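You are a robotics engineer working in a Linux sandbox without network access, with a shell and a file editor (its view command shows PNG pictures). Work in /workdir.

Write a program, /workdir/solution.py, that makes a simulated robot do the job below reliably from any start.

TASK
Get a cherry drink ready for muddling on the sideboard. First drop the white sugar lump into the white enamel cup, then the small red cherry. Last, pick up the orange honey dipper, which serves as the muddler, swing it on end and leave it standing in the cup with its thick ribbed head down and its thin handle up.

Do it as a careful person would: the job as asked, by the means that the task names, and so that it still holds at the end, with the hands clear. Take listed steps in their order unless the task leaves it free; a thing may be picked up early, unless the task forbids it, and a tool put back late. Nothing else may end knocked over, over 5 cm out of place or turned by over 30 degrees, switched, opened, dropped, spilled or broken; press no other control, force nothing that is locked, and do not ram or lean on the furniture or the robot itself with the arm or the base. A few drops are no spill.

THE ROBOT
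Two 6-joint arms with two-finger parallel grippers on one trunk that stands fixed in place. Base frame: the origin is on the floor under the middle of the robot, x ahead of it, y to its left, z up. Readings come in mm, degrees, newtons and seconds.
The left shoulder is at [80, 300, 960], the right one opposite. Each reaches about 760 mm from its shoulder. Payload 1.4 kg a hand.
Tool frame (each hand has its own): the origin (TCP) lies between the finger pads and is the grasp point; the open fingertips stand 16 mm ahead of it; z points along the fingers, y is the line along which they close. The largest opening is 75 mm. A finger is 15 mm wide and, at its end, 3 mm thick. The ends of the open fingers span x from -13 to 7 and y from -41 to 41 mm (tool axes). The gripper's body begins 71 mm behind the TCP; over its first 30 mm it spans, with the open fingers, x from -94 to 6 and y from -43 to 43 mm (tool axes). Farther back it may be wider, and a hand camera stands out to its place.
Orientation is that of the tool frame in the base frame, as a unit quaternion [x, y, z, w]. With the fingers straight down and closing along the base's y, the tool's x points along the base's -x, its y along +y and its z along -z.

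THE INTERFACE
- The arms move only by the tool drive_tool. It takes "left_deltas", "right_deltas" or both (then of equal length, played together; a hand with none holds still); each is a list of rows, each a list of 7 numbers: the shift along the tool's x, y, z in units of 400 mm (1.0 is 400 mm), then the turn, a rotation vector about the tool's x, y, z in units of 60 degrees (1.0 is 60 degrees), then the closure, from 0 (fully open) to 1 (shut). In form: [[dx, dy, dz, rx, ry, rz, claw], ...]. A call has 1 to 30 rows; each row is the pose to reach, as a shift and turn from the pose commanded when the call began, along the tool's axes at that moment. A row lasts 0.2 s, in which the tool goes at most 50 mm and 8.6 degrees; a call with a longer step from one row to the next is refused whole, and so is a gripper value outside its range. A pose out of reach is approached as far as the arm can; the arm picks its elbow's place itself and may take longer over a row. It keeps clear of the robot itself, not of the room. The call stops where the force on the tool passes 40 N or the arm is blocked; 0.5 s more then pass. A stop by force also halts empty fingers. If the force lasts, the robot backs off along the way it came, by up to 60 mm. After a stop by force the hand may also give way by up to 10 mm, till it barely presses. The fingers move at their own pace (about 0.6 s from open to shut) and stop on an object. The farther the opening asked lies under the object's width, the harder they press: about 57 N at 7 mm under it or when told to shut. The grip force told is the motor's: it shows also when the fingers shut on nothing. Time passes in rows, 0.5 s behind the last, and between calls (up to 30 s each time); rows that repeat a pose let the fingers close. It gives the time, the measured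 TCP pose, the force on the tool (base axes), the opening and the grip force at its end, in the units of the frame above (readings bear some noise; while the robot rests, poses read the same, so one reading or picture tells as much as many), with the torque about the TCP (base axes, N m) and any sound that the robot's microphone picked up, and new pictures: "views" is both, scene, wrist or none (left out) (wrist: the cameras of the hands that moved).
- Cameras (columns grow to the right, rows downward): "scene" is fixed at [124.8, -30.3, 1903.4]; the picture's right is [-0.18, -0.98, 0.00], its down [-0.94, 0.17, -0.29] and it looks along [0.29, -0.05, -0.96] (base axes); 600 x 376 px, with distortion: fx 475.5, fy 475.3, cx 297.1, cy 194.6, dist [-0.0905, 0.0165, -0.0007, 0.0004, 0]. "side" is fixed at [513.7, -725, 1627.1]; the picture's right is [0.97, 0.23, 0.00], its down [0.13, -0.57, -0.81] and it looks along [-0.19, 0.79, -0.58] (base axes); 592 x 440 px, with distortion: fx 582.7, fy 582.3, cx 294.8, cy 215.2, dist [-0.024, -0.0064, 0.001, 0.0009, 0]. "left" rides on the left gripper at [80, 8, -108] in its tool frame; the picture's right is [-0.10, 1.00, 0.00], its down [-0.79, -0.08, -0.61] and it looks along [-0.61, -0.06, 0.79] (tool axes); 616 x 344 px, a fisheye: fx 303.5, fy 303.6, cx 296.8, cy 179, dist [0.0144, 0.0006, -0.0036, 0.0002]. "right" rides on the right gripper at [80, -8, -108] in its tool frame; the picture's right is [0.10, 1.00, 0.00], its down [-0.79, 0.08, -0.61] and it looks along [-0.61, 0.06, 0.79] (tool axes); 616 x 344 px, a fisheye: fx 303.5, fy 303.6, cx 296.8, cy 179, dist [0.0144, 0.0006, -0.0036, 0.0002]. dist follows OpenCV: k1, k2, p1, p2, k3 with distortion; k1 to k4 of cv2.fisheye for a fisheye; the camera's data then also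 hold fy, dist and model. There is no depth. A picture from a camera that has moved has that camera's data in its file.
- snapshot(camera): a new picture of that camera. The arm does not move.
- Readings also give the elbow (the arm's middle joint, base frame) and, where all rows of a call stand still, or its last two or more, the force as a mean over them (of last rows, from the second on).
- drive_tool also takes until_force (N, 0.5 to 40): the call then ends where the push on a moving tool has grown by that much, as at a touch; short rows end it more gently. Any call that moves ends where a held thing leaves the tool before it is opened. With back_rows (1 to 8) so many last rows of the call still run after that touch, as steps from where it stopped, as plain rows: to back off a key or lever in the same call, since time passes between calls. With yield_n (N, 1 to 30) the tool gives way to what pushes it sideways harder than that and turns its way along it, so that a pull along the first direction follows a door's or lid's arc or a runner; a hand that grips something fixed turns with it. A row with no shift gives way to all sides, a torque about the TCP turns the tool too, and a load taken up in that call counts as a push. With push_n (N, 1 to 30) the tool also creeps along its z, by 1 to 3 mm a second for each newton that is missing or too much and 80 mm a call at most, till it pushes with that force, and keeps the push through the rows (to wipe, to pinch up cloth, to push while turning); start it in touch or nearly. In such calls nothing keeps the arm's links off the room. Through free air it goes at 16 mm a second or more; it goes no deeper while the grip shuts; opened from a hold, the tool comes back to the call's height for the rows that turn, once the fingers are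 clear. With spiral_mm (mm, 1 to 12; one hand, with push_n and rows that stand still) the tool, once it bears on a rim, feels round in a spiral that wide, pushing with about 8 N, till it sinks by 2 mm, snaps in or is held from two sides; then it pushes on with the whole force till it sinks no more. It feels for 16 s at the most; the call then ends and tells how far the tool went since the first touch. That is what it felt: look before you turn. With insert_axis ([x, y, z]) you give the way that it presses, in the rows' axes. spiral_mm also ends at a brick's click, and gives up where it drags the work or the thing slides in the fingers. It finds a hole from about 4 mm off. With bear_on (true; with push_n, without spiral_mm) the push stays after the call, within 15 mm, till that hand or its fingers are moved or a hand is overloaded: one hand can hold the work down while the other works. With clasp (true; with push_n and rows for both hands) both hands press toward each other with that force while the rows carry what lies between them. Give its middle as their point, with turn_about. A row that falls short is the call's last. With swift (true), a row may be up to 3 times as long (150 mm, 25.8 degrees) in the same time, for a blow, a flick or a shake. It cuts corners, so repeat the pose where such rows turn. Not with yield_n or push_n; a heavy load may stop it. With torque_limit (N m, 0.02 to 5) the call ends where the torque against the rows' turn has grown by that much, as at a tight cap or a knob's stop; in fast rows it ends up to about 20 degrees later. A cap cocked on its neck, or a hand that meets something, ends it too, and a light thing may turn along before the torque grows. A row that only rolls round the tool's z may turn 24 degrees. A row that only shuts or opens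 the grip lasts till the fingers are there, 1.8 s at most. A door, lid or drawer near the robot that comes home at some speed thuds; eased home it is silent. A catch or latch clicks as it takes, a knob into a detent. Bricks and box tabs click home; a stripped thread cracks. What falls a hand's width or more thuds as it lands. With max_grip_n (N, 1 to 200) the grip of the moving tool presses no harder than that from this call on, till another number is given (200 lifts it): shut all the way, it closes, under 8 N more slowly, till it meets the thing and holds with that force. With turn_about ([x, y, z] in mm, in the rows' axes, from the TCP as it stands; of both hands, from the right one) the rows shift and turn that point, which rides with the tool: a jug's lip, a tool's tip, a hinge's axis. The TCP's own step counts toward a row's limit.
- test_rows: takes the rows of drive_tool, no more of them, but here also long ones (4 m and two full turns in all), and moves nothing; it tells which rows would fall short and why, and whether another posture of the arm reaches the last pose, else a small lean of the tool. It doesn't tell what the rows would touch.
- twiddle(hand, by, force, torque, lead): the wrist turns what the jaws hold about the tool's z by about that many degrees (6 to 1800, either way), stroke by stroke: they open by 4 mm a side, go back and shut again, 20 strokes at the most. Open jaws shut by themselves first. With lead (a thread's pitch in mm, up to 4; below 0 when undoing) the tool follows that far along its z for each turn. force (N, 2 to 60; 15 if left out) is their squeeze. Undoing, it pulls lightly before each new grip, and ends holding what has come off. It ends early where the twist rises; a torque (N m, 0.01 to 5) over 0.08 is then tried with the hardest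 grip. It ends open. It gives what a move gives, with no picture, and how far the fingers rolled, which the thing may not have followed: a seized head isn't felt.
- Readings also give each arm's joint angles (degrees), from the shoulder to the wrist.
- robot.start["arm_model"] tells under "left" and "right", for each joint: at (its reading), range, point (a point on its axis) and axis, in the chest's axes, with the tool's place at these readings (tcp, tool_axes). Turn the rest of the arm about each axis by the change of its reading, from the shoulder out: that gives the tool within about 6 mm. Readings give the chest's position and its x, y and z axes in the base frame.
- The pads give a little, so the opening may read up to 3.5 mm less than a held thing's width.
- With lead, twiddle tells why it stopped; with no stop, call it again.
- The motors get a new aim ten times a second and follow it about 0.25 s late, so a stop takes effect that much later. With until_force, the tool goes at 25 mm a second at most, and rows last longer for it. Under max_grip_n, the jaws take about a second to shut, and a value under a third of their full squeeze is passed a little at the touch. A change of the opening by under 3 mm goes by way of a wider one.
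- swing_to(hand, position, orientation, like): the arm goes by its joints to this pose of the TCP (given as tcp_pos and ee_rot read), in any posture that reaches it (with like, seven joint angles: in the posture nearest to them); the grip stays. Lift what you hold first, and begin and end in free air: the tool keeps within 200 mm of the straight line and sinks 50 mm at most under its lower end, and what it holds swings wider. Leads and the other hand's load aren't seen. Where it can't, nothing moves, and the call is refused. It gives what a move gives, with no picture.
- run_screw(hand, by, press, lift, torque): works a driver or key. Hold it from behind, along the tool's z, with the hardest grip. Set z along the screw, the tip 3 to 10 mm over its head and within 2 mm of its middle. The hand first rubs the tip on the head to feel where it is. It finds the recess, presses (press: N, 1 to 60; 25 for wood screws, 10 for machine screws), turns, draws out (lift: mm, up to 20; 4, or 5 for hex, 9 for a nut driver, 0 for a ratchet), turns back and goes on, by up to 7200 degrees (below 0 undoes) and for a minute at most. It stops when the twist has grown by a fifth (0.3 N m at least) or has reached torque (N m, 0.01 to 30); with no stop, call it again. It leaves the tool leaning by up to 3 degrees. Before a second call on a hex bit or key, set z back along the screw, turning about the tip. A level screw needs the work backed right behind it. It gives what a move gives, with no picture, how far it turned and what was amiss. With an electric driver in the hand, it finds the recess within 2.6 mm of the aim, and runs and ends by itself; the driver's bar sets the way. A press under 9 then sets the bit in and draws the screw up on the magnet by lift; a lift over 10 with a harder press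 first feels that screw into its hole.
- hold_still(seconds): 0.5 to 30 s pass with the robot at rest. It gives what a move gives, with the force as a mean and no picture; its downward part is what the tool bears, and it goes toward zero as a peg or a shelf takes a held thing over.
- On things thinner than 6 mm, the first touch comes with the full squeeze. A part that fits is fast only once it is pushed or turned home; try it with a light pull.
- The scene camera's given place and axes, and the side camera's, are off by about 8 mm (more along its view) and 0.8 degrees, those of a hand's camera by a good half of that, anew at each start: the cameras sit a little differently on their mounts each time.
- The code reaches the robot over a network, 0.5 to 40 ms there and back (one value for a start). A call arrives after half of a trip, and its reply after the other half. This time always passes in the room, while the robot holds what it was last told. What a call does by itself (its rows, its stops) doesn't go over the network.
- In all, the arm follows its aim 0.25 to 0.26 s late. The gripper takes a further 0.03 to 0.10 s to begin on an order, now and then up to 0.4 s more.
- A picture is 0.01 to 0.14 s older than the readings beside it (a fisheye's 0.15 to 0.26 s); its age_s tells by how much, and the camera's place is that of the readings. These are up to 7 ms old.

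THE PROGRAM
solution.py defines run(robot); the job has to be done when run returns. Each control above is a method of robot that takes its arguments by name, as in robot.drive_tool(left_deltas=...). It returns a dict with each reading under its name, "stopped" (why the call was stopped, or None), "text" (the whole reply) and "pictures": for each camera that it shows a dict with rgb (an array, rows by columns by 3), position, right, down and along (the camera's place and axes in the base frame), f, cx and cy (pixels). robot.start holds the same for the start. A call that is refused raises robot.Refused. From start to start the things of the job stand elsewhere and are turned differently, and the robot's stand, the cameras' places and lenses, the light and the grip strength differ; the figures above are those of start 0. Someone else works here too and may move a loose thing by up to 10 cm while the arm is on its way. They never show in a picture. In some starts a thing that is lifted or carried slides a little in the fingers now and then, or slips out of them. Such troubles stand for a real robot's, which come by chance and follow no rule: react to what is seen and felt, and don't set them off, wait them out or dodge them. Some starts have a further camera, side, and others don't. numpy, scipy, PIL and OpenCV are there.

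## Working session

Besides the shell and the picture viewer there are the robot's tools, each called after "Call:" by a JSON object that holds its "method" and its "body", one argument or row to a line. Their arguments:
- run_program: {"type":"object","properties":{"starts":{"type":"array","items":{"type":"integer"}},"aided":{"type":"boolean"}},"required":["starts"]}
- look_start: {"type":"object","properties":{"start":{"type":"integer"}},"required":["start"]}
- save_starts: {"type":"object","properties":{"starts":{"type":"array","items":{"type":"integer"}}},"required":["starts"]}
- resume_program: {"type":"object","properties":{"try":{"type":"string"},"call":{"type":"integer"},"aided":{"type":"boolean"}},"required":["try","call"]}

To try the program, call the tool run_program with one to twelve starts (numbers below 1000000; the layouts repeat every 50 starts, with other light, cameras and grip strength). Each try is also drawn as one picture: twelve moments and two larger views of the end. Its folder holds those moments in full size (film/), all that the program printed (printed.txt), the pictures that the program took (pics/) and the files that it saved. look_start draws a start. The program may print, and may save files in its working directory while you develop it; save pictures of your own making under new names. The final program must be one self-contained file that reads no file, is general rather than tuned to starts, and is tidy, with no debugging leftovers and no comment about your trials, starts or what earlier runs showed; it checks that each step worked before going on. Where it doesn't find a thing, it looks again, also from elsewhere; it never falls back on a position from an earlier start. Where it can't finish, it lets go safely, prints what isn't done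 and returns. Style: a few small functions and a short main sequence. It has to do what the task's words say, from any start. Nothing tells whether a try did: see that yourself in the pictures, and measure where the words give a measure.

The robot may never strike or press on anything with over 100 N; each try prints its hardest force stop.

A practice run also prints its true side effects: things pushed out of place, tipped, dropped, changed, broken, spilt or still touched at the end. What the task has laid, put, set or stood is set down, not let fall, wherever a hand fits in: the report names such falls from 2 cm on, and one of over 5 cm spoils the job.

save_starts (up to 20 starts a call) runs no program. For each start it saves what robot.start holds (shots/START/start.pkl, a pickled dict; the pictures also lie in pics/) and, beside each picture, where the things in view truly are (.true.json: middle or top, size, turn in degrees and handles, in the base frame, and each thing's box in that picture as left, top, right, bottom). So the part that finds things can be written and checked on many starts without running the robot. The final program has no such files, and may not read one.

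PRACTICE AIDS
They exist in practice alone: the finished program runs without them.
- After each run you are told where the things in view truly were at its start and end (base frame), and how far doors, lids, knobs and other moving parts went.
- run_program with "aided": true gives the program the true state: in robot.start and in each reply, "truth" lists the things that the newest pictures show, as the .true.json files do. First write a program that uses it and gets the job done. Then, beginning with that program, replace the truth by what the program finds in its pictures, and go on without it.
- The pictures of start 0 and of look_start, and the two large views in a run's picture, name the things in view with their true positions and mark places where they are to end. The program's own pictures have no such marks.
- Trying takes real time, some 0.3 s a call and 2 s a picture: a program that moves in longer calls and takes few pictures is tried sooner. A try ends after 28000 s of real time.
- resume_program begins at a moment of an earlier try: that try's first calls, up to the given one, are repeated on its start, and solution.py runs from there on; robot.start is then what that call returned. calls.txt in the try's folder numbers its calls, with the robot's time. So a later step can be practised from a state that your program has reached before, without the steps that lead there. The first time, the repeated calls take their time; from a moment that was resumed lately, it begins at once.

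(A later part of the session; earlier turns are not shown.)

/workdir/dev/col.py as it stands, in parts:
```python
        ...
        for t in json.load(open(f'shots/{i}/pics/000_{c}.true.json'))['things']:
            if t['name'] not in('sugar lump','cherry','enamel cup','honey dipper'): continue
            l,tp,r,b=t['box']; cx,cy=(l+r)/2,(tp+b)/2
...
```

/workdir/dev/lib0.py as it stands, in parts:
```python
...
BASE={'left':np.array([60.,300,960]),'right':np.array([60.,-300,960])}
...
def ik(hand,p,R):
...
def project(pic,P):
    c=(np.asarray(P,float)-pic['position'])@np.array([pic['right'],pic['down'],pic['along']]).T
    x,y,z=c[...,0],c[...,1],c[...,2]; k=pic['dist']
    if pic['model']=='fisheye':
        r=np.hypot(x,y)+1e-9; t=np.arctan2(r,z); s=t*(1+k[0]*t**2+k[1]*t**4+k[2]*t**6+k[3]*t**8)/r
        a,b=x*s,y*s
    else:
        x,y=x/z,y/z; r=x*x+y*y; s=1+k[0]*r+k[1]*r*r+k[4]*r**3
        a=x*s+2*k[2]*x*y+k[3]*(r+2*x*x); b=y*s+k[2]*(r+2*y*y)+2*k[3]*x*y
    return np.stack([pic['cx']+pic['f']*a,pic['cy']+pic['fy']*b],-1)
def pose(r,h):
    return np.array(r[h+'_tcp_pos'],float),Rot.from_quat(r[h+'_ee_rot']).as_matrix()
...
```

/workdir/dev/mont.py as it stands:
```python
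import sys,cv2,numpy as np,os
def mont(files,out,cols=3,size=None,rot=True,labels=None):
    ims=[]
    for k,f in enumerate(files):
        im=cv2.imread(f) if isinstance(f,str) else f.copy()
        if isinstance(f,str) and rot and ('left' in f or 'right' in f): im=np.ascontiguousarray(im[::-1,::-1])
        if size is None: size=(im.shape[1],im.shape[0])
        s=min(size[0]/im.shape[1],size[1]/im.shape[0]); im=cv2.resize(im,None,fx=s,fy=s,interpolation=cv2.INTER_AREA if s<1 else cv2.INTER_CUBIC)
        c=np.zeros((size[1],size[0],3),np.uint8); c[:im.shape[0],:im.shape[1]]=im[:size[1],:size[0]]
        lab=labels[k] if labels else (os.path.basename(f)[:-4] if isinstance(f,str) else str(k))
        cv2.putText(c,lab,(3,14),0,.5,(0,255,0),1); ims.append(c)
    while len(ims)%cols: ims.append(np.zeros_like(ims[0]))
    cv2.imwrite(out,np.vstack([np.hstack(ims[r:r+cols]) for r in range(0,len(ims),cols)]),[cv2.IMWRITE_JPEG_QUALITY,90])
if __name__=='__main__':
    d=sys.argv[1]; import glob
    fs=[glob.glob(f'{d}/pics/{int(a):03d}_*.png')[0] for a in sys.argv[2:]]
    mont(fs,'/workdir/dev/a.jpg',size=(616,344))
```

View /workdir/dev/a.jpg

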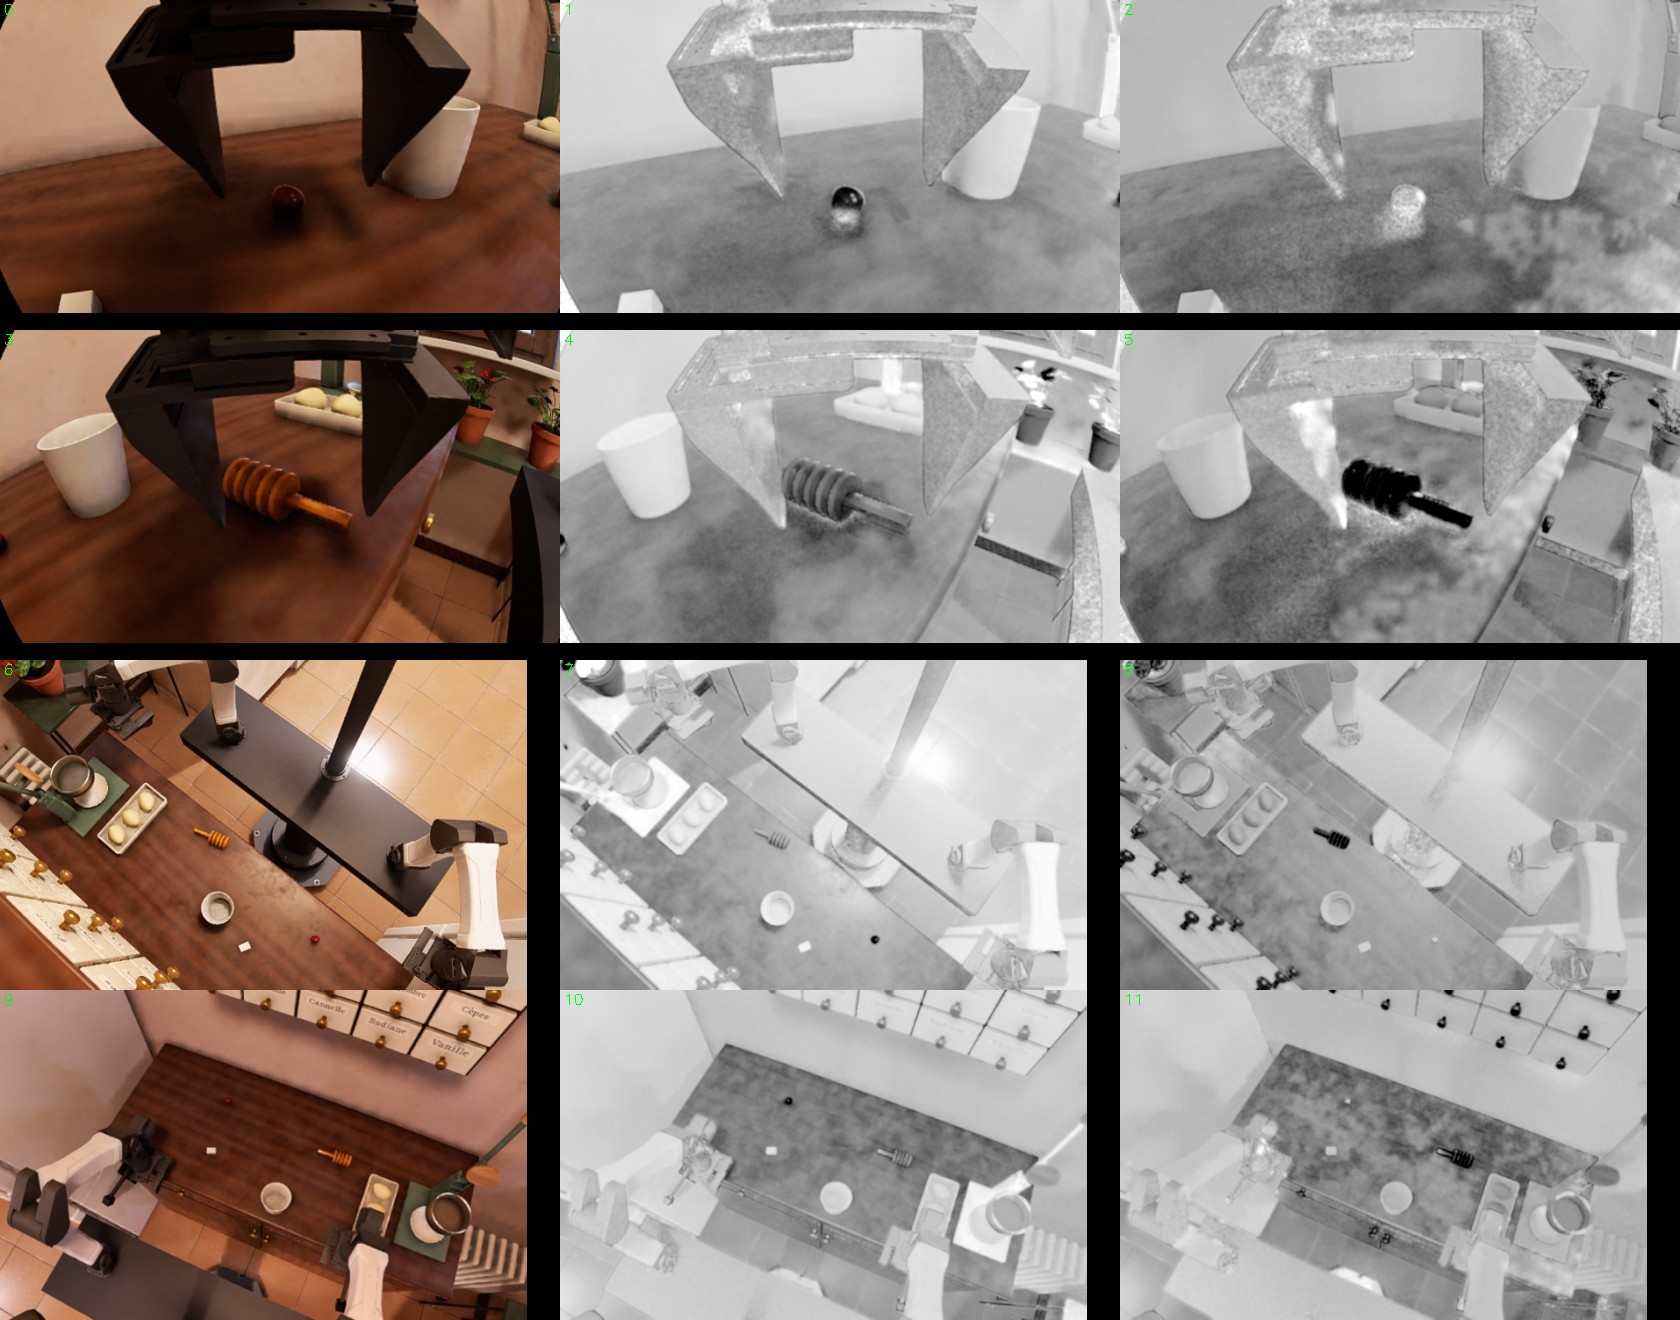

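```bash
cd /workdir; cat > dev/fit0.py <<'E'
import sys; sys.path.insert(0,'/workdir/dev')
from lib0 import *
from scipy.optimize import least_squares
from scipy.ndimage import map_coordinates, gaussian_filter1d
A=np.linspace(0,2*np.pi,36,endpoint=False)
def ring(r,z): return np.c_[r*np.cos(A),r*np.sin(A),np.full(36,z)]
def disc(x,a,b): return np.c_[np.full(36,x),a*np.cos(A),b*np.sin(A)]
def shapes(cr=39.5,cb=30,hx=2,hr=5,ch=11.3,ha=14,hb=16.3):
    return {'sugar lump':[np.array([[x,y,z] for x in(-9,9) for y in(-13.5,13.5) for z in(-6,6)])],
 'cherry':[np.vstack([ring(ch*np.cos(a),10.5*np.sin(a)) for a in np.linspace(-1.4,1.4,15)])],
 'enamel cup':[np.vstack([ring(cr,35),ring(cb,-35)])],
 'honey dipper':[np.vstack([disc(-50,ha,hb),disc(hx,ha,hb)]),np.vstack([disc(hx,hr,hr),disc(50,hr,hr)])]}
SH=shapes()
def member(pic,name):
    L=np.log(cv2.GaussianBlur(pic['rgb'].astype(np.float32),(0,0),.8)+4)
    r,g,b=L[...,0],L[...,1],L[...,2]
    if name=='cherry': return r+b-2*g
    if name=='honey dipper': return 2*g-r-b+.3*g
    return (g-r)+.4*g
def outline(pic,parts):
    uvs=[project(pic,p) for p in parts]; idx=[cv2.convexHull(u.astype(np.float32),returnPoints=False)[:,0] for u in uvs]
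    out=[]
    for k,(p,u,i) in enumerate(zip(parts,uvs,idx)):
        i=np.r_[i,i[0]]; s=np.r_[0,np.cumsum(np.linalg.norm(np.diff(u[i],axis=0),axis=1))]
        t=np.linspace(0,s[-1],int(np.clip(s[-1]/2.5,16,90)),endpoint=False)
        j=np.searchsorted(s,t,side='right')-1; f=(t-s[j])/(s[j+1]-s[j])
        a,b=i[j],i[j+1]; W=np.zeros((len(t),sum(map(len,parts)))); o=sum(map(len,parts[:k]))
        W[np.arange(len(t)),o+a]=1-f; W[np.arange(len(t)),o+b]=f
        d=u[b]-u[a]; n=np.c_[d[:,1],-d[:,0]]/np.linalg.norm(d,axis=1)[:,None]
        uv=project(pic,W@np.vstack(parts))
        keep=np.ones(len(t),bool)
        for m in range(len(parts)):
            if m!=k:
                h=uvs[m][idx[m]].astype(np.float32); keep&=np.array([cv2.pointPolygonTest(h,(float(x),float(y)),True)<-1 for x,y in uv])
        out.append((W[keep],uv[keep],n[keep]))
    return [np.vstack(x) for x in zip(*out)]
def edges(pic,mem,uv,n,reach):
    s=np.arange(-reach-3,reach+3.01,.5); xy=uv[:,None]+s[None,:,None]*n[:,None]
    co=[xy[...,1],xy[...,0]]
    rgb=np.stack([map_coordinates(pic['rgb'][...,c].astype(np.float32),co,order=1,mode='nearest') for c in range(3)],-1)
    m=map_coordinates(mem,co,order=1,mode='nearest')
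    fall=m[:,:-8]-m[:,8:]
    gr=np.linalg.norm(gaussian_filter1d(rgb,1.6,axis=1,order=1),axis=2)[:,4:-4]
    sc=np.sqrt(gr)*np.clip(fall,0,.6); s=s[4:-4]; k=sc[:,1:-1].argmax(1)+1; i=np.arange(len(uv))
    w=gr*(np.abs(np.arange(len(s))-k[:,None])<=3); w=np.clip(w-.5*w.max(1,keepdims=True),0,None)+1e-9
    off=(w*s).sum(1)/w.sum(1)
    outc=rgb[i,np.minimum(k+4+7,rgb.shape[1]-1)]
    finger=(outc[:,0]<60)&(outc[:,0]<1.45*outc[:,1]+6)
    H,Wd=mem.shape; e=uv+off[:,None]*n
    ok=(fall[i,k]>.2)&~finger&(e[:,0]>3)&(e[:,0]<Wd-4)&(e[:,1]>3)&(e[:,1]<H-4)
    return e,ok
def place(parts,c,yaw):
    R=Rot.from_euler('z',yaw,degrees=True).as_matrix(); return [p@R.T+c for p in parts]
def moved(pic,x):
    R=Rot.from_rotvec(x[3:6],degrees=True).as_matrix(); q=dict(pic); q['position']=pic['position']+x[:3]
    for k in('right','down','along'): q[k]=R@pic[k]
    return q
def fitcam(pic,things,x0,SH=SH,reaches=(22,12,6,3,2.5)):
    x=np.array(x0,float); mem={n:member(pic,n) for n in things}
    for reach in reaches:
        q=moved(pic,x); P=[];E=[];N=[];nm=[]
        for n,(c,yaw) in things.items():
            if (c-q['position'])@q['along']<30: continue
            parts=place(SH[n],c,yaw); W,uv,nn=outline(q,parts); e,ok=edges(q,mem[n],uv,nn,reach)
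            if ok.sum()<8: continue
            P.append(W[ok]@np.vstack(parts));E.append(e[ok]);N.append(nn[ok]);nm+=[n]*ok.sum()
        if not P: return None
        P,E,N=map(np.vstack,(P,E,N))
        def res(x): return np.r_[((project(moved(pic,x),P)-E)*N).sum(1),x[:3]/30,x[3:]/10]
        s=least_squares(res,x,loss='cauchy',f_scale=max(.7,reach/5)); x=s.x
    return x,s,P,E,N,np.array(nm)
def draw(pic,things,SH=SH,E=None):
    im=cv2.resize(pic['rgb'][...,::-1],None,fx=2,fy=2,interpolation=cv2.INTER_CUBIC)
    for n,(c,yaw) in things.items():
        if (c-pic['position'])@pic['along']<30: continue
        for u in outline(pic,place(SH[n],c,yaw))[1]: cv2.circle(im,(int(round(u[0]*2+.5)),int(round(u[1]*2+.5))),1,(0,255,0),-1)
    return im
E
cat > dev/an1.py <<'E'
from fit0 import *
from mont import mont
np.set_printoptions(precision=1,suppress=True,linewidth=170)
data=[];ims=[]
for st in (2,5,10,27):
    log=pickle.load(open(f'runs/004_start{st}/log.pkl','rb')); T={}; last={}
    for tag,r in log:
        for t in r.get('truth') or []:
            if t['name'] in SH: T[t['name']]=(np.array(t['centre']),t['yaw'])
        for h in BASE:
            if tag=='look' and h in r.get('pictures',{}):
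                pic=r['pictures'][h]; vis={t['name'] for t in r['truth']}
                th={n:v for n,v in T.items() if n in vis}
                best=None
                for x0 in ([last[h]] if h in last else [])+[np.zeros(6)]:
                    o=fitcam(pic,th,x0)
                    if o is None: continue
                    q=(np.abs(o[1].fun)<1).sum()
                    if best is None or q>best[0]: best=(q,o)
                if best is None: continue
                q,(x,s,P,E,N,nm)=best; 
                p,R=pose(r,h); dR=Rot.from_rotvec(x[3:],degrees=True).as_matrix()
                dt=pic['position']+x[:3]+dR@(p-pic['position'])-p
                sd=np.sqrt(np.diag(np.linalg.inv(s.jac.T@s.jac)))
                good=len(set(nm))>=2 and q>70
                if good:
                    last[h]=x; data.append((st,h,r,th,x))
                    print(st,h[0],np.round(ik(h,p,R)).astype(int),'cam',x[:3],'tcp',dt,'rot(tool)',R.T@x[3:],'n',q,len(nm),'sd',sd.max().round(1))
                    if st==10: ims.append(np.ascontiguousarray(draw(moved(pic,x),th)[::-1,::-1]))
pickle.dump(data,open('dev/an1.pkl','wb'))
mont(ims[::3][:4],'dev/a.jpg',cols=2,size=(924,516))
E
python3 dev/an1.py
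```

```text
2 l [-36   6  90  74   0   0] cam [-0.9 -7.3  5.2] tcp [-3.  -5.3  2.1] rot(tool) [ 0.2  1.8 -0.5] n 135 187 sd 3.1
2 l [-36  25  68  72   0   0] cam [ 9.8 -0.1  1.5] tcp [ 5.  -1.2 -2. ] rot(tool) [0.9 1.9 1.5] n 111 161 sd 2.9
2 l [-36  11  91  49   1   0] cam [9.9 3.9 1.7] tcp [ 4.7  0.6 -2.3] rot(tool) [1.4 1.9 2.2] n 114 173 sd 2.5
2 l [-36  -5 117  19   0   0] cam [5.  3.4 7.4] tcp [1.6 0.4 0.7] rot(tool) [1.4 2.9 1.3] n 137 199 sd 2.6
2 l [-36 -12 134  -6   0   0] cam [4.9 5.9 3.9] tcp [ 1.7  0.5 -1.7] rot(tool) [2.  2.4 1.8] n 113 149 sd 1.9
2 l [-36  21  77  47   0   0] cam [7.9 2.9 1.9] tcp [ 3.2 -0.2 -2.8] rot(tool) [1.3 2.1 2.1] n 133 188 sd 1.6
2 l [-36  35  60  40   0   0] cam [6.  4.1 1.4] tcp [ 1.4  0.2 -4. ] rot(tool) [1.4 2.3 2.3] n 110 150 sd 0.7
2 l [-51  25  70  58  13 -24] cam [9.  1.  2.6] tcp [ 5.3  0.5 -4. ] rot(tool) [0.2 3.1 1.1] n 128 185 sd 2.0
2 l [-18  24  68  70 -18  45] cam [ 6.  -7.1 -2. ] tcp [ 1.1 -8.8 -1.9] rot(tool) [2.1 0.1 0.9] n 120 162 sd 2.3
2 l [-36  11  92  49   0   0] cam [9.5 2.7 2.1] tcp [ 4.3 -0.2 -2.1] rot(tool) [1.4 2.  2. ] n 119 170 sd 2.6
2 r [32  6 90 73  0  0] cam [  1.7   0.4 -16.7] tcp [  3.6  -3.  -17.1] rot(tool) [-0.3  0.3  3.1] n 111 149 sd 5.7
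2 r [32 25 69 71  0  0] cam [ -3.9  -4.1 -22.5] tcp [  0.  -5. -19.] rot(tool) [-0.2 -1.8  2.3] n 144 208 sd 2.4
2 r [32 11 91 49  0  0] cam [  1.   -1.5 -18.5] tcp [  2.8  -3.1 -17.5] rot(tool) [-0.5 -0.4  2.4] n 158 228 sd 2.2
2 r [ 32  -5 117  19   0   0] cam [  3.8   1.1 -15.2] tcp [  4.7  -0.4 -16.2] rot(tool) [-0.9  0.6  2.5] n 131 191 sd 1.4
2 r [ 32 -13 134  -5   0   0] cam [  6.7   1.6 -14.5] tcp [  7.5   1.1 -16.1] rot(tool) [-1.4  0.8  2.5] n 99 161 sd 2.6
2 r [32 21 76 47  0  0] cam [ 2.7  2.3 -5.5] tcp [  3.1  -1.2 -10.5] rot(tool) [-0.6  2.4  3.1] n 143 195 sd 2.4
2 r [32 34 61 40  0  0] cam [ 1.   2.  -4.9] tcp [  2.2  -1.7 -11.1] rot(tool) [-0.4  2.8  3.4] n 89 117 sd 0.9
2 r [ 46  24  71  58 -13  24] cam [ 7.5 -1.8 -2.7] tcp [ 5.7 -5.8 -9.4] rot(tool) [0.  3.2 2.3] n 152 234 sd 1.2
2 r [ 14  24  69  69  18 -45] cam [-3.9  2.3  1.7] tcp [-3.  -1.1 -3. ] rot(tool) [-2.1  2.5  4.7] n 131 222 sd 1.7
2 r [32 11 91 49  0  0] cam [  1.1  -2.5 -20.5] tcp [  2.9  -3.5 -18.5] rot(tool) [-0.7 -0.8  2.2] n 146 216 sd 1.9
5 l [-24   6  90  73   0   0] cam [-3.5 -7.1  4.4] tcp [-3.3  0.4  1.2] rot(tool) [-3.9  1.7  0.3] n 112 153 sd 2.0
5 l [-24  25  69  72   0   0] cam [3.6 2.1 3.6] tcp [ 1.   4.5 -0.6] rot(tool) [-1.4  2.2  1.1] n 147 213 sd 1.5
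5 l [-24  11  90  49   0   0] cam [-4.3 -8.  -0.2] tcp [-3.  -1.5 -3.9] rot(tool) [-4.5  1.5  1.6] n 141 207 sd 1.3
5 l [-24  -5 116  19   0   0] cam [-2.6 -3.8 -1.4] tcp [-1.2 -0.3 -5.7] rot(tool) [-3.2  1.7  1.7] n 117 168 sd 0.8
5 l [-24 -13 134  -6   0   0] cam [ 0.3 -6.3 -5.1] tcp [ 2.6 -3.4 -9.1] rot(tool) [-3.1  1.6  1.8] n 81 110 sd 1.6
5 l [-24  21  77  46   0   0] cam [ -2.7  -8.1 -22.7] tcp [  1.   -3.3 -18.6] rot(tool) [-2.3 -1.9 -1.1] n 107 172 sd 2.4
5 l [-24  34  62  39   0   0] cam [ -4.6 -34.8 -27. ] tcp [  2.4 -20.3 -22.8] rot(tool) [-6.7 -1.8 -2.6] n 77 98 sd 2.9
5 l [-38  24  71  57  13 -24] cam [-1.7 -3.  -2.6] tcp [-1.5  0.7 -4.3] rot(tool) [-3.5  0.6  2. ] n 149 219 sd 0.9
5 l [ -6  24  69  70 -18  45] cam [-4.  -6.6  6. ] tcp [-4.1 -2.  -0.7] rot(tool) [-1.7  3.2  0.4] n 101 166 sd 1.5
5 l [-23  10  91  49   0   0] cam [-2.8 -6.6  0.2] tcp [-2.  -0.6 -4.1] rot(tool) [-4.3  1.8  1.7] n 121 184 sd 1.2
5 r [31  6 90 73  0  0] cam [-45.1 -32.9  24.2] tcp [-44.9 -27.8  27.7] rot(tool) [-0.7 -2.  -2.1] n 71 89 sd 7.8
5 r [31 24 69 71  0  1] cam [-13.4   8.8  -2. ] tcp [-9.8  9.1  2. ] rot(tool) [ 1.7 -2.3 -1.2] n 107 176 sd 1.8
5 r [31 11 91 49  0  1] cam [-14.9   6.   -3.1] tcp [-12.6   6.5   2. ] rot(tool) [ 1.3 -2.5 -1.2] n 107 186 sd 1.7
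5 r [ 31  -5 117  19   0   0] cam [-21.4   4.9  -2.1] tcp [-19.9   3.2   3.3] rot(tool) [ 1.8 -2.4 -0.8] n 100 186 sd 1.9
5 r [ 31 -13 134  -6   0   0] cam [-22.5   4.6  -2.7] tcp [-21.9   1.7   2.5] rot(tool) [ 2.  -2.4 -0.6] n 91 185 sd 1.7
5 r [31 20 78 46  0  0] cam [-15.3   9.8   0.1] tcp [-13.6   9.6   4.4] rot(tool) [ 1.7 -2.  -1.4] n 143 218 sd 1.2
5 r [31 35 61 39  0  0] cam [-17.    8.6  -6.1] tcp [-15.8   8.3   1.4] rot(tool) [ 1.2 -3.3 -1. ] n 113 144 sd 1.4
5 r [ 46  25  71  58 -13  24] cam [-14.1   9.2  -3.6] tcp [-12.1  10.8   2.1] rot(tool) [ 0.2 -2.7 -0.9] n 154 187 sd 1.4
5 r [31 10 92 49  0 -1] cam [-13.4   4.4  -1.8] tcp [-11.6   5.3   2.9] rot(tool) [ 1.2 -2.3 -1.4] n 104 189 sd 1.9
10 l [-28   6  91  73   0   0] cam [-9.7 -4.2 10. ] tcp [-7.9  2.3  8.2] rot(tool) [-3.6  0.9  0.1] n 129 175 sd 3.2
10 l [-28  25  68  72   0   0] cam [-5.2 -1.9 10.8] tcp [-5.2  3.3  7.5] rot(tool) [-2.7  1.7  0.3] n 118 181 sd 5.0
10 l [-28  11  90  49   0   0] cam [-1.5  0.5 -5. ] tcp [-0.4  2.8 -5.4] rot(tool) [-2.4  0.1  1.4] n 116 156 sd 2.9
10 l [-28  -5 116  19   0   0] cam [-11.6   0.    8.1] tcp [-9.7  4.4  2. ] rot(tool) [-2.7  2.5  0.3] n 91 153 sd 4.3
10 l [-28 -12 133  -5   0   0] cam [-12.4   0.4   1.9] tcp [-9.   4.4 -3.1] rot(tool) [-2.7  2.1 -0.1] n 82 129 sd 3.6
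10 l [-28  21  77  47   0   0] cam [-2.2  3.9 -4.4] tcp [-2.1  4.3 -5. ] rot(tool) [-1.7  0.1  1.9] n 132 177 sd 2.2
10 l [-28  34  61  39   0   0] cam [-1.8  4.  -4.7] tcp [-3.   2.6 -6. ] rot(tool) [-1.   0.4  2.6] n 91 135 sd 1.6
10 l [-43  25  70  59  13 -24] cam [-3.2  2.4 -7. ] tcp [-2.   4.6 -6. ] rot(tool) [-2.8 -0.7  2. ] n 123 177 sd 3.1
10 l [-10  24  68  70 -18  45] cam [ 6.6  6.8 16. ] tcp [1.6 8.3 9.7] rot(tool) [0.7 3.1 1.6] n 118 196 sd 3.3
10 l [-28  11  91  49  -1   0] cam [-0.7  1.4 -3.7] tcp [ 0.   3.4 -4.6] rot(tool) [-2.2  0.3  1.5] n 116 155 sd 3.2
10 r [31  6 91 73  0  1] cam [ 12.  -19.1 -63. ] tcp [ 20.2  -9.8 -48.2] rot(tool) [ 0.4 -8.3 -3. ] n 80 115 sd 9.9
10 r [31 24 70 71  0  0] cam [ 21.8  -3.6 -17.3] tcp [ 21.7   0.6 -14.2] rot(tool) [ 0.5 -1.8 -3.1] n 105 145 sd 2.9
10 r [31 11 91 49  0  0] cam [ 25.5  -4.3 -12.6] tcp [23.9 -0.  -9.7] rot(tool) [-0.2 -1.4 -3. ] n 128 176 sd 2.5
10 r [ 31  -5 117  19   0   0] cam [ 21.4  -4.6 -11. ] tcp [19.8 -1.9 -6.1] rot(tool) [-0.2 -2.2 -1.9] n 116 165 sd 3.2
10 r [ 31 -13 134  -5   0   0] cam [23.  -5.5 -4.2] tcp [20.7 -3.4 -0.8] rot(tool) [-0.5 -1.6 -1.5] n 110 158 sd 3.3
10 r [31 21 76 47  0  0] cam [17.7  1.8 -8.2] tcp [17.6  3.4 -5.7] rot(tool) [ 0.8 -1.2 -2. ] n 142 233 sd 1.5
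10 r [32 34 61 40  0  0] cam [17.3 11.1  4.8] tcp [17.6  9.3  0.2] rot(tool) [ 1.8  1.9 -1.2] n 107 144 sd 1.6
10 r [ 46  25  70  58 -13  24] cam [16.2 -7.6 -7. ] tcp [16.6 -4.8 -3.6] rot(tool) [ 0.3 -1.7 -2.1] n 139 233 sd 2.2
10 r [ 13  24  69  69  18 -45] cam [ 20.3   6.5 -50.2] tcp [ 19.6  13.  -38.8] rot(tool) [ 0.5 -5.6 -3.1] n 109 157 sd 3.6
10 r [31 11 91 48  0  0] cam [ 27.   -4.9 -12.4] tcp [25.2 -0.7 -9.8] rot(tool) [-0.2 -1.3 -3. ] n 131 179 sd 2.5
27 l [-20   7  90  73   0   0] cam [-1.2  5.2 -5.4] tcp [-3.8  1.9 -6.4] rot(tool) [1.4 0.7 1. ] n 108 140 sd 5.5
27 l [-20  25  68  71   0   0] cam [-3.2  2.5 -1.8] tcp [-6.   1.3 -4.3] rot(tool) [0.7 1.4 0.6] n 132 173 sd 3.0
27 l [-20  11  91  49   0   0] cam [-0.5  4.5 -8.1] tcp [ -2.8   1.7 -10.2] rot(tool) [0.9 1.  1.3] n 132 183 sd 2.7
27 l [-21  -5 116  19   0   0] cam [-10.7   0.2  -3.6] tcp [-11.    0.3  -7.9] rot(tool) [-0.7  1.8  1. ] n 113 156 sd 2.4
27 l [-21 -12 134  -6   0   0] cam [-17.1  -1.3  -3.3] tcp [-15.8  -0.7  -8.7] rot(tool) [-1.5  2.2  1.2] n 102 128 sd 2.8
27 l [-20  21  77  47   0   0] cam [-2.   4.9 -7.1] tcp [-4.4  2.  -9.8] rot(tool) [0.9 1.2 1.4] n 125 195 sd 2.1
27 l [-20  34  62  39   0   0] cam [ 1.2  7.7 -9.4] tcp [ -1.7   2.4 -11.9] rot(tool) [1.5 1.  2.2] n 91 126 sd 1.1
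27 l [-35  25  71  57  13 -24] cam [ -0.1  11.8 -13.3] tcp [ -1.9   7.1 -14.9] rot(tool) [0.8 0.7 2.4] n 129 170 sd 2.3
27 l [ -3  24  68  70 -18  45] cam [-3.7  3.1 -4.4] tcp [-6.4  0.9 -4. ] rot(tool) [ 1.8 -0.1  0.1] n 125 175 sd 1.6
27 l [-21  10  92  49   0   0] cam [  0.4   6.8 -10.8] tcp [ -2.1   2.8 -11.9] rot(tool) [1.2 0.6 1.7] n 128 177 sd 3.5
27 r [36 25 68 71  0  0] cam [ 13.2 -20.8  -7.5] tcp [  7.6 -20.1 -12.1] rot(tool) [-0.9  2.6 -1.6] n 111 183 sd 2.8
27 r [36 11 91 49  0  0] cam [ 13.2 -19.6  -8.7] tcp [  8.5 -18.7 -14.9] rot(tool) [-0.9  3.  -1.3] n 131 178 sd 2.6
27 r [ 37  -5 117  19   0   0] cam [  0.4 -10.7  -6.6] tcp [  0.5 -12.3 -15.3] rot(tool) [ 0.7  3.7 -0. ] n 123 160 sd 2.2
27 r [ 37 -13 134  -5   0   0] cam [-3.4 -7.4 -8.2] tcp [ -0.4  -8.7 -17.5] rot(tool) [1.3 4.  0.2] n 100 138 sd 2.9
27 r [36 21 76 47  0  0] cam [  6.1 -13.4  -6. ] tcp [  3.2 -14.2 -13.6] rot(tool) [-0.2  3.4 -0.5] n 126 224 sd 1.9
27 r [37 35 60 40  0  0] cam [ 4.4 -8.  -0.7] tcp [  3.1 -10.  -12.3] rot(tool) [ 0.8  5.  -0.6] n 122 180 sd 1.0
27 r [ 51  25  70  58 -13  24] cam [  5.4 -12.7  -3.4] tcp [  3.1 -14.9 -10. ] rot(tool) [ 1.6  3.  -1.5] n 129 192 sd 4.5
27 r [ 19  24  69  70  18 -45] cam [-4.1 -5.8 -3.5] tcp [-5.3 -9.  -9.4] rot(tool) [-0.4  3.   0.7] n 135 201 sd 2.5
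27 r [36 11 91 49  1  0] cam [  3.5 -12.5  -3. ] tcp [  0.8 -15.  -10.7] rot(tool) [ 0.4  3.6 -0.3] n 122 180 sd 3.1
```

View /workdir/dev/a.jpg

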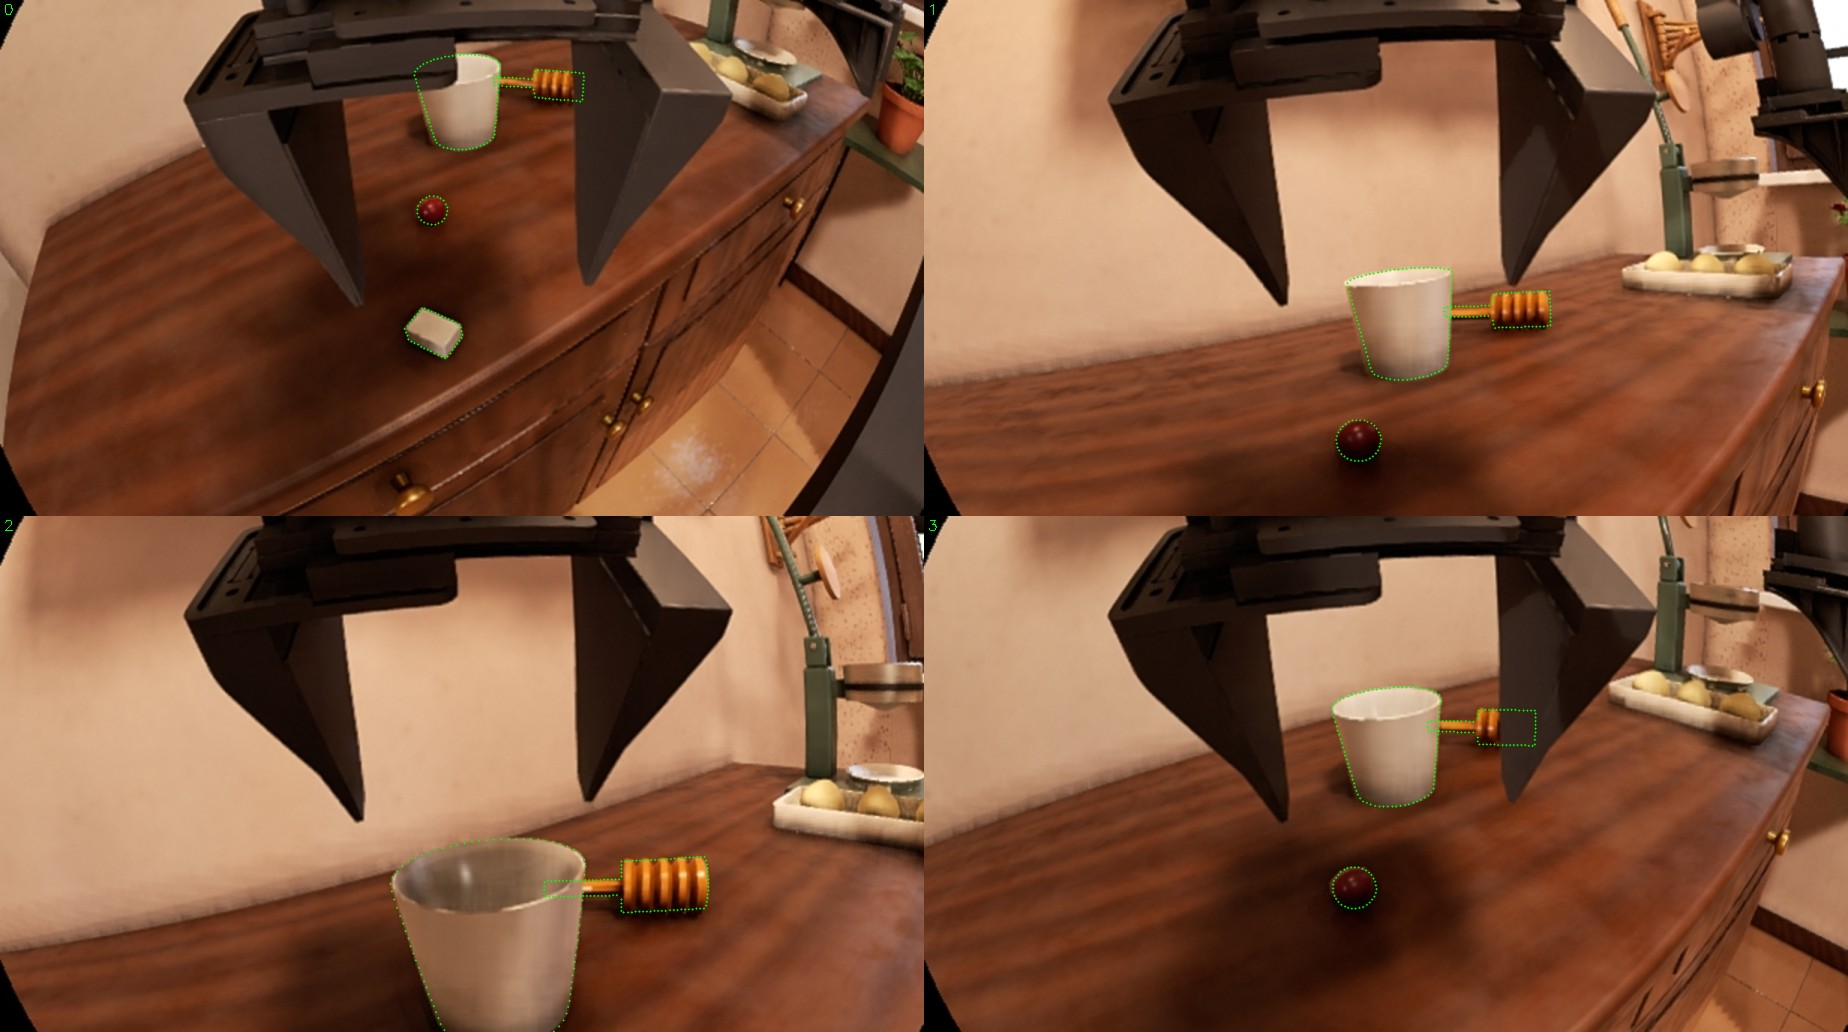

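```bash
cd /workdir; cat > dev/an2.py <<'E'
from fit0 import *
import sys
from scipy.sparse import lil_matrix
np.set_printoptions(precision=1,suppress=True,linewidth=170)
data=pickle.load(open('dev/an1.pkl','rb'))
data=[d for d in data if np.abs(d[4][:3]).max()<30]
def shp(v):
    cr,cb,ch,chz,sx,sy,sz,x0,hx,x1,hr,ha,hb,cz=v
    return {'sugar lump':[np.array([[x,y,z] for x in(-sx,sx) for y in(-sy,sy) for z in(-6,sz)])],
 'cherry':[np.vstack([ring(ch*np.cos(a),chz*np.sin(a)) for a in np.linspace(-1.4,1.4,15)])],
 'enamel cup':[np.vstack([ring(cr,cz),ring(cb,-35)])],
 'honey dipper':[np.vstack([disc(x0,ha,hb),disc(hx,ha,hb)]),np.vstack([disc(hx,hr,hr),disc(x1,hr,hr)])]}
v0=np.array([39.5,30,11.3,10.5,9,13.5,6,-50,2,50,5,14,16.3,35])
def axes(h,r):
    p,R=pose(r,h); q=np.radians(ik(h,p,R)); e=np.array([np.cos(q[0]),np.sin(q[0]),0]); n=np.array([-e[1],e[0],0]); Z=np.array([0,0,1.])
    s=BASE[h]+20*e; el=s+264*(np.sin(q[1])*e+np.cos(q[1])*Z); w=p+R@[-44,0,-166]
    pit=q[1]+q[2]+q[3]; u=np.sin(pit)*e+np.cos(pit)*Z
    return [(BASE[h],Z),(s,n),(el,n),(w-74*u,n),(w,np.cross(n,u)),(w,R[:,2])],p,R
def basis(h,r,mode):
    ax,p,R=axes(h,r); c=r['pictures'][h]['position']; B=[];sd=[]
    if mode in('joint','both'):
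        for o,a in ax: B.append(np.r_[np.cross(a,c-o)*np.pi/180,a]); sd.append(2)
    for k in range(3): B.append(np.r_[R[:,k],0,0,0]); sd.append(3 if mode=='joint' else 10)
    for k in range(3): B.append(np.r_[0,0,0,R[:,k]]); sd.append(.4 if mode=='joint' else 3)
    if mode=='rigid+':
        for k in range(3): B.append(np.r_[np.eye(3)[k],0,0,0]); sd.append(8)
    return np.array(B).T,np.array(sd)
keys=sorted({(d[0],d[1]) for d in data}); 
for mode in sys.argv[1:]:
    Bs=[basis(d[1],d[2],mode) for d in data]; sd=Bs[0][1]; m=len(sd)
    objs=sorted({(d[0],n,tuple(v[0])) for d in data for n,v in d[3].items()})
    xs=[d[4].copy() for d in data]; v=v0.copy()
    X=np.r_[v0,np.zeros(m*len(keys)),np.zeros(4*len(objs))]; o1=14+m*len(keys)
    for ki,k in enumerate(keys):
        I=[i for i,d in enumerate(data) if d[:2]==k]; w=np.array([.2]*3+[1]*3)
        X[14+m*ki:14+m*ki+m]=np.linalg.lstsq(np.vstack([Bs[i][0]*w[:,None] for i in I]+[np.diag(1/sd)]),np.r_[np.concatenate([xs[i]*w for i in I]),np.zeros(m)],rcond=None)[0]
    def world(X,d,n,S):
        c,yaw=d[3][n]; j=o1+4*objs.index((d[0],n,tuple(c))); return place(S[n],c+X[j:j+3],yaw+X[j+3])
    def camx(X,i):
        ki=keys.index(data[i][:2]); return Bs[i][0]@X[14+m*ki:14+m*ki+m]
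    for it in range(3):
        obs=[]; S=shp(X[:14])
        for i,d in enumerate(data):
            pic=d[2]['pictures'][d[1]]; q=moved(pic,xs[i] if it==0 else camx(X,i))
            for n in d[3]:
                if (d[3][n][0]-q['position'])@q['along']<30: continue
                W,uv,nn=outline(q,world(X,d,n,S)); e,ok=edges(q,member(pic,n),uv,nn,3)
                if ok.sum()>8: obs.append((i,n,W[ok],e[ok],nn[ok]))
        def parts(X):
            S=shp(X[:14]); Q={}
            out=[]
            for i,n,W,e,nn in obs:
                d=data[i]
                if i not in Q: Q[i]=moved(d[2]['pictures'][d[1]],camx(X,i))
                out.append(((project(Q[i],W@np.vstack(world(X,d,n,S)))-e)*nn).sum(1))
            return out
        def res(X): return np.concatenate(parts(X)+[(X[:14]-v0)/3,X[14:o1]/np.tile(sd,len(keys)),X[o1:]/.15])
        s=least_squares(res,X,loss='soft_l1',f_scale=.5,max_nfev=6,x_scale='jac'); X=s.x
    print(mode,'shape',X[:14]); R=parts(X); print('median abs',np.median(np.abs(np.concatenate(R))).round(2),'n',sum(map(len,R)))
    for ki,k in enumerate(keys):
        print(k,X[14+m*ki:14+m*ki+m],[float(np.median(np.abs(np.concatenate([r for r,o in zip(R,obs) if o[0]==i] or [[9]]))).round(1)) for i,d in enumerate(data) if d[:2]==k])
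E
time python3 dev/an2.py joint rigid
```

```text
joint shape [ 39.9  32.2  10.7  10.1   8.5  13.    4.9 -45.8   3.4  50.7   4.1  17.1  13.9  34. ]
median abs 0.63 n 12859
(2, 'left') [-0.   1.4 -1.3  2.4  1.5 -0.  -7.1  7.8 -5.6  1.2  0.3  0.9] [0.6, 0.6, 0.5, 0.5, 0.9, 0.6, 0.6, 0.8, 0.7, 0.5]
(2, 'right') [-0.8  1.7 -1.5  3.4 -0.8  3.3 -6.2  0.4 -2.2 -0.   0.6  0.4] [0.9, 0.5, 0.7, 0.8, 0.7, 0.7, 0.6, 0.7, 0.5, 0.5]
(5, 'left') [-0.5  2.  -1.2  2.  -2.  -0.6 -7.9  2.5 -5.2  0.2  0.   0.8] [0.6, 0.6, 0.8, 0.8, 1.0, 0.6, 1.0, 0.7, 0.7]
(5, 'right') [ 0.4  1.9 -3.7  1.8  1.1 -0.6  4.  17.  -7.8  0.4 -0.1  0.1] [0.7, 0.5, 0.8, 0.9, 0.7, 0.4, 0.6, 0.6]
(10, 'left') [-0.   0.5  1.6 -0.5 -1.3 -1.2  2.7  0.  -7.9 -0.4 -1.   1.2] [0.7, 0.7, 0.5, 0.6, 0.8, 0.5, 0.6, 0.7, 0.7, 0.5]
(10, 'right') [  0.9   0.5   0.7  -0.6   2.1  -0.9 -11.8  -0.4   7.7   0.6  -0.6  -0. ] [0.8, 0.5, 0.6, 0.7, 0.5, 0.6, 0.7, 0.9]
(27, 'left') [ 0.5  1.4 -0.4  1.9  1.6  1.1  2.7 -0.2 -4.   0.1 -0.5  0.2] [0.5, 0.4, 0.5, 0.3, 0.9, 0.3, 0.5, 0.6, 0.7, 0.3]
(27, 'right') [-0.2  0.8  1.6  1.1  0.8 -0.2 -3.1 -3.  -5.1 -0.1  0.5  0.1] [0.7, 0.7, 0.7, 0.9, 0.5, 0.4, 0.6, 1.2, 0.4]
rigid shape [ 41.3  33.   10.8   9.8   8.5  13.3   5.7 -52.8  -3.2  43.8   4.2  17.5  14.1  36.3]
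median abs 0.91 n 12461
(2, 'left') [-2.4 10.5 -9.2  2.6  2.2  1. ] [0.8, 0.8, 0.6, 0.6, 1.4, 0.8, 1.0, 1.3, 2.6, 0.6]
(2, 'right') [ 2.  -0.5 -7.4 -0.1  3.   3.6] [0.5, 0.5, 1.0, 1.5, 1.7, 1.0, 1.8, 1.8, 3.3, 0.9]
(5, 'left') [ -2.8  -4.1 -10.6  -2.3   2.    0.7] [1.4, 0.9, 0.8, 0.9, 0.9, 0.6, 2.1, 2.1, 0.9]
(5, 'right') [ 2.8 17.6 -5.6  1.6 -1.7 -0.5] [1.2, 0.5, 1.2, 2.4, 0.9, 1.0, 1.4, 0.6]
(10, 'left') [  9.1  -3.2 -13.5  -1.8   1.1   0.1] [0.9, 0.7, 0.5, 0.8, 0.9, 0.6, 1.4, 2.1, 2.7, 0.5]
(10, 'right') [-8.6  5.6  2.9  3.4  0.2 -1.1] [0.4, 0.5, 1.0, 0.9, 0.5, 0.4, 1.8, 0.9]
(27, 'left') [  7.3   9.1 -10.5   1.9   1.9   1.3] [0.6, 0.4, 0.4, 0.4, 0.9, 0.7, 1.3, 1.4, 2.5, 0.5]
(27, 'right') [ 8.  -7.4 -9.8  1.2  3.7 -0. ] [0.9, 0.4, 1.3, 1.8, 0.6, 0.6, 2.5, 1.4, 0.5]
real	1m36.662s
user	1m42.289s
sys	0m0.921s
```

```bash
cd /workdir; cat > dev/an3.py <<'E'
from fit0 import *
from mont import mont
ims=[];lab=[]
for st in (2,5,10,27):
    log=pickle.load(open(f'runs/004_start{st}/log.pkl','rb'))
    for h in BASE:
        rs=[r for tag,r in log if tag=='look' and h in r.get('pictures',{})]
        r=rs[4]; pic=r['pictures'][h]; p,R=pose(r,h)
        im=pic['rgb'][...,::-1].copy()
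        im=cv2.resize(im,None,fx=2,fy=2,interpolation=cv2.INTER_CUBIC)
        for pt in [(x,y,16) for x in(-13,7) for y in(-37.5,37.5)]+[(0,0,0)]:
            u=project(pic,p+R@pt); cv2.circle(im,(int(u[0]*2+.5),int(u[1]*2+.5)),3,(0,255,0),-1)
        ims.append(np.ascontiguousarray(im[180:480,340:900][::-1,::-1])); lab.append(f'{st}{h}')
        print(st,h,np.round(R.T@(pic['position']-p),1),np.round(R.T@pic['along'],3))
mont(ims,'dev/a.jpg',cols=2,labels=lab)
E
python3 dev/an3.py
```

```text
2 left [  80.4    8.2 -107.3] [-0.61  -0.061  0.79 ]
2 right [  79.8   -7.9 -108.3] [-0.608  0.06   0.792]
5 left [  80.3    7.9 -107.4] [-0.609 -0.06   0.791]
5 right [  79.7   -8.5 -108. ] [-0.608  0.06   0.791]
10 left [  80.6    8.4 -107.4] [-0.609 -0.06   0.791]
10 right [  80.    -8.5 -107.4] [-0.612  0.062  0.789]
27 left [  81.     7.8 -107.5] [-0.611 -0.061  0.789]
27 right [  80.    -7.2 -108. ] [-0.61  0.06  0.79]
```

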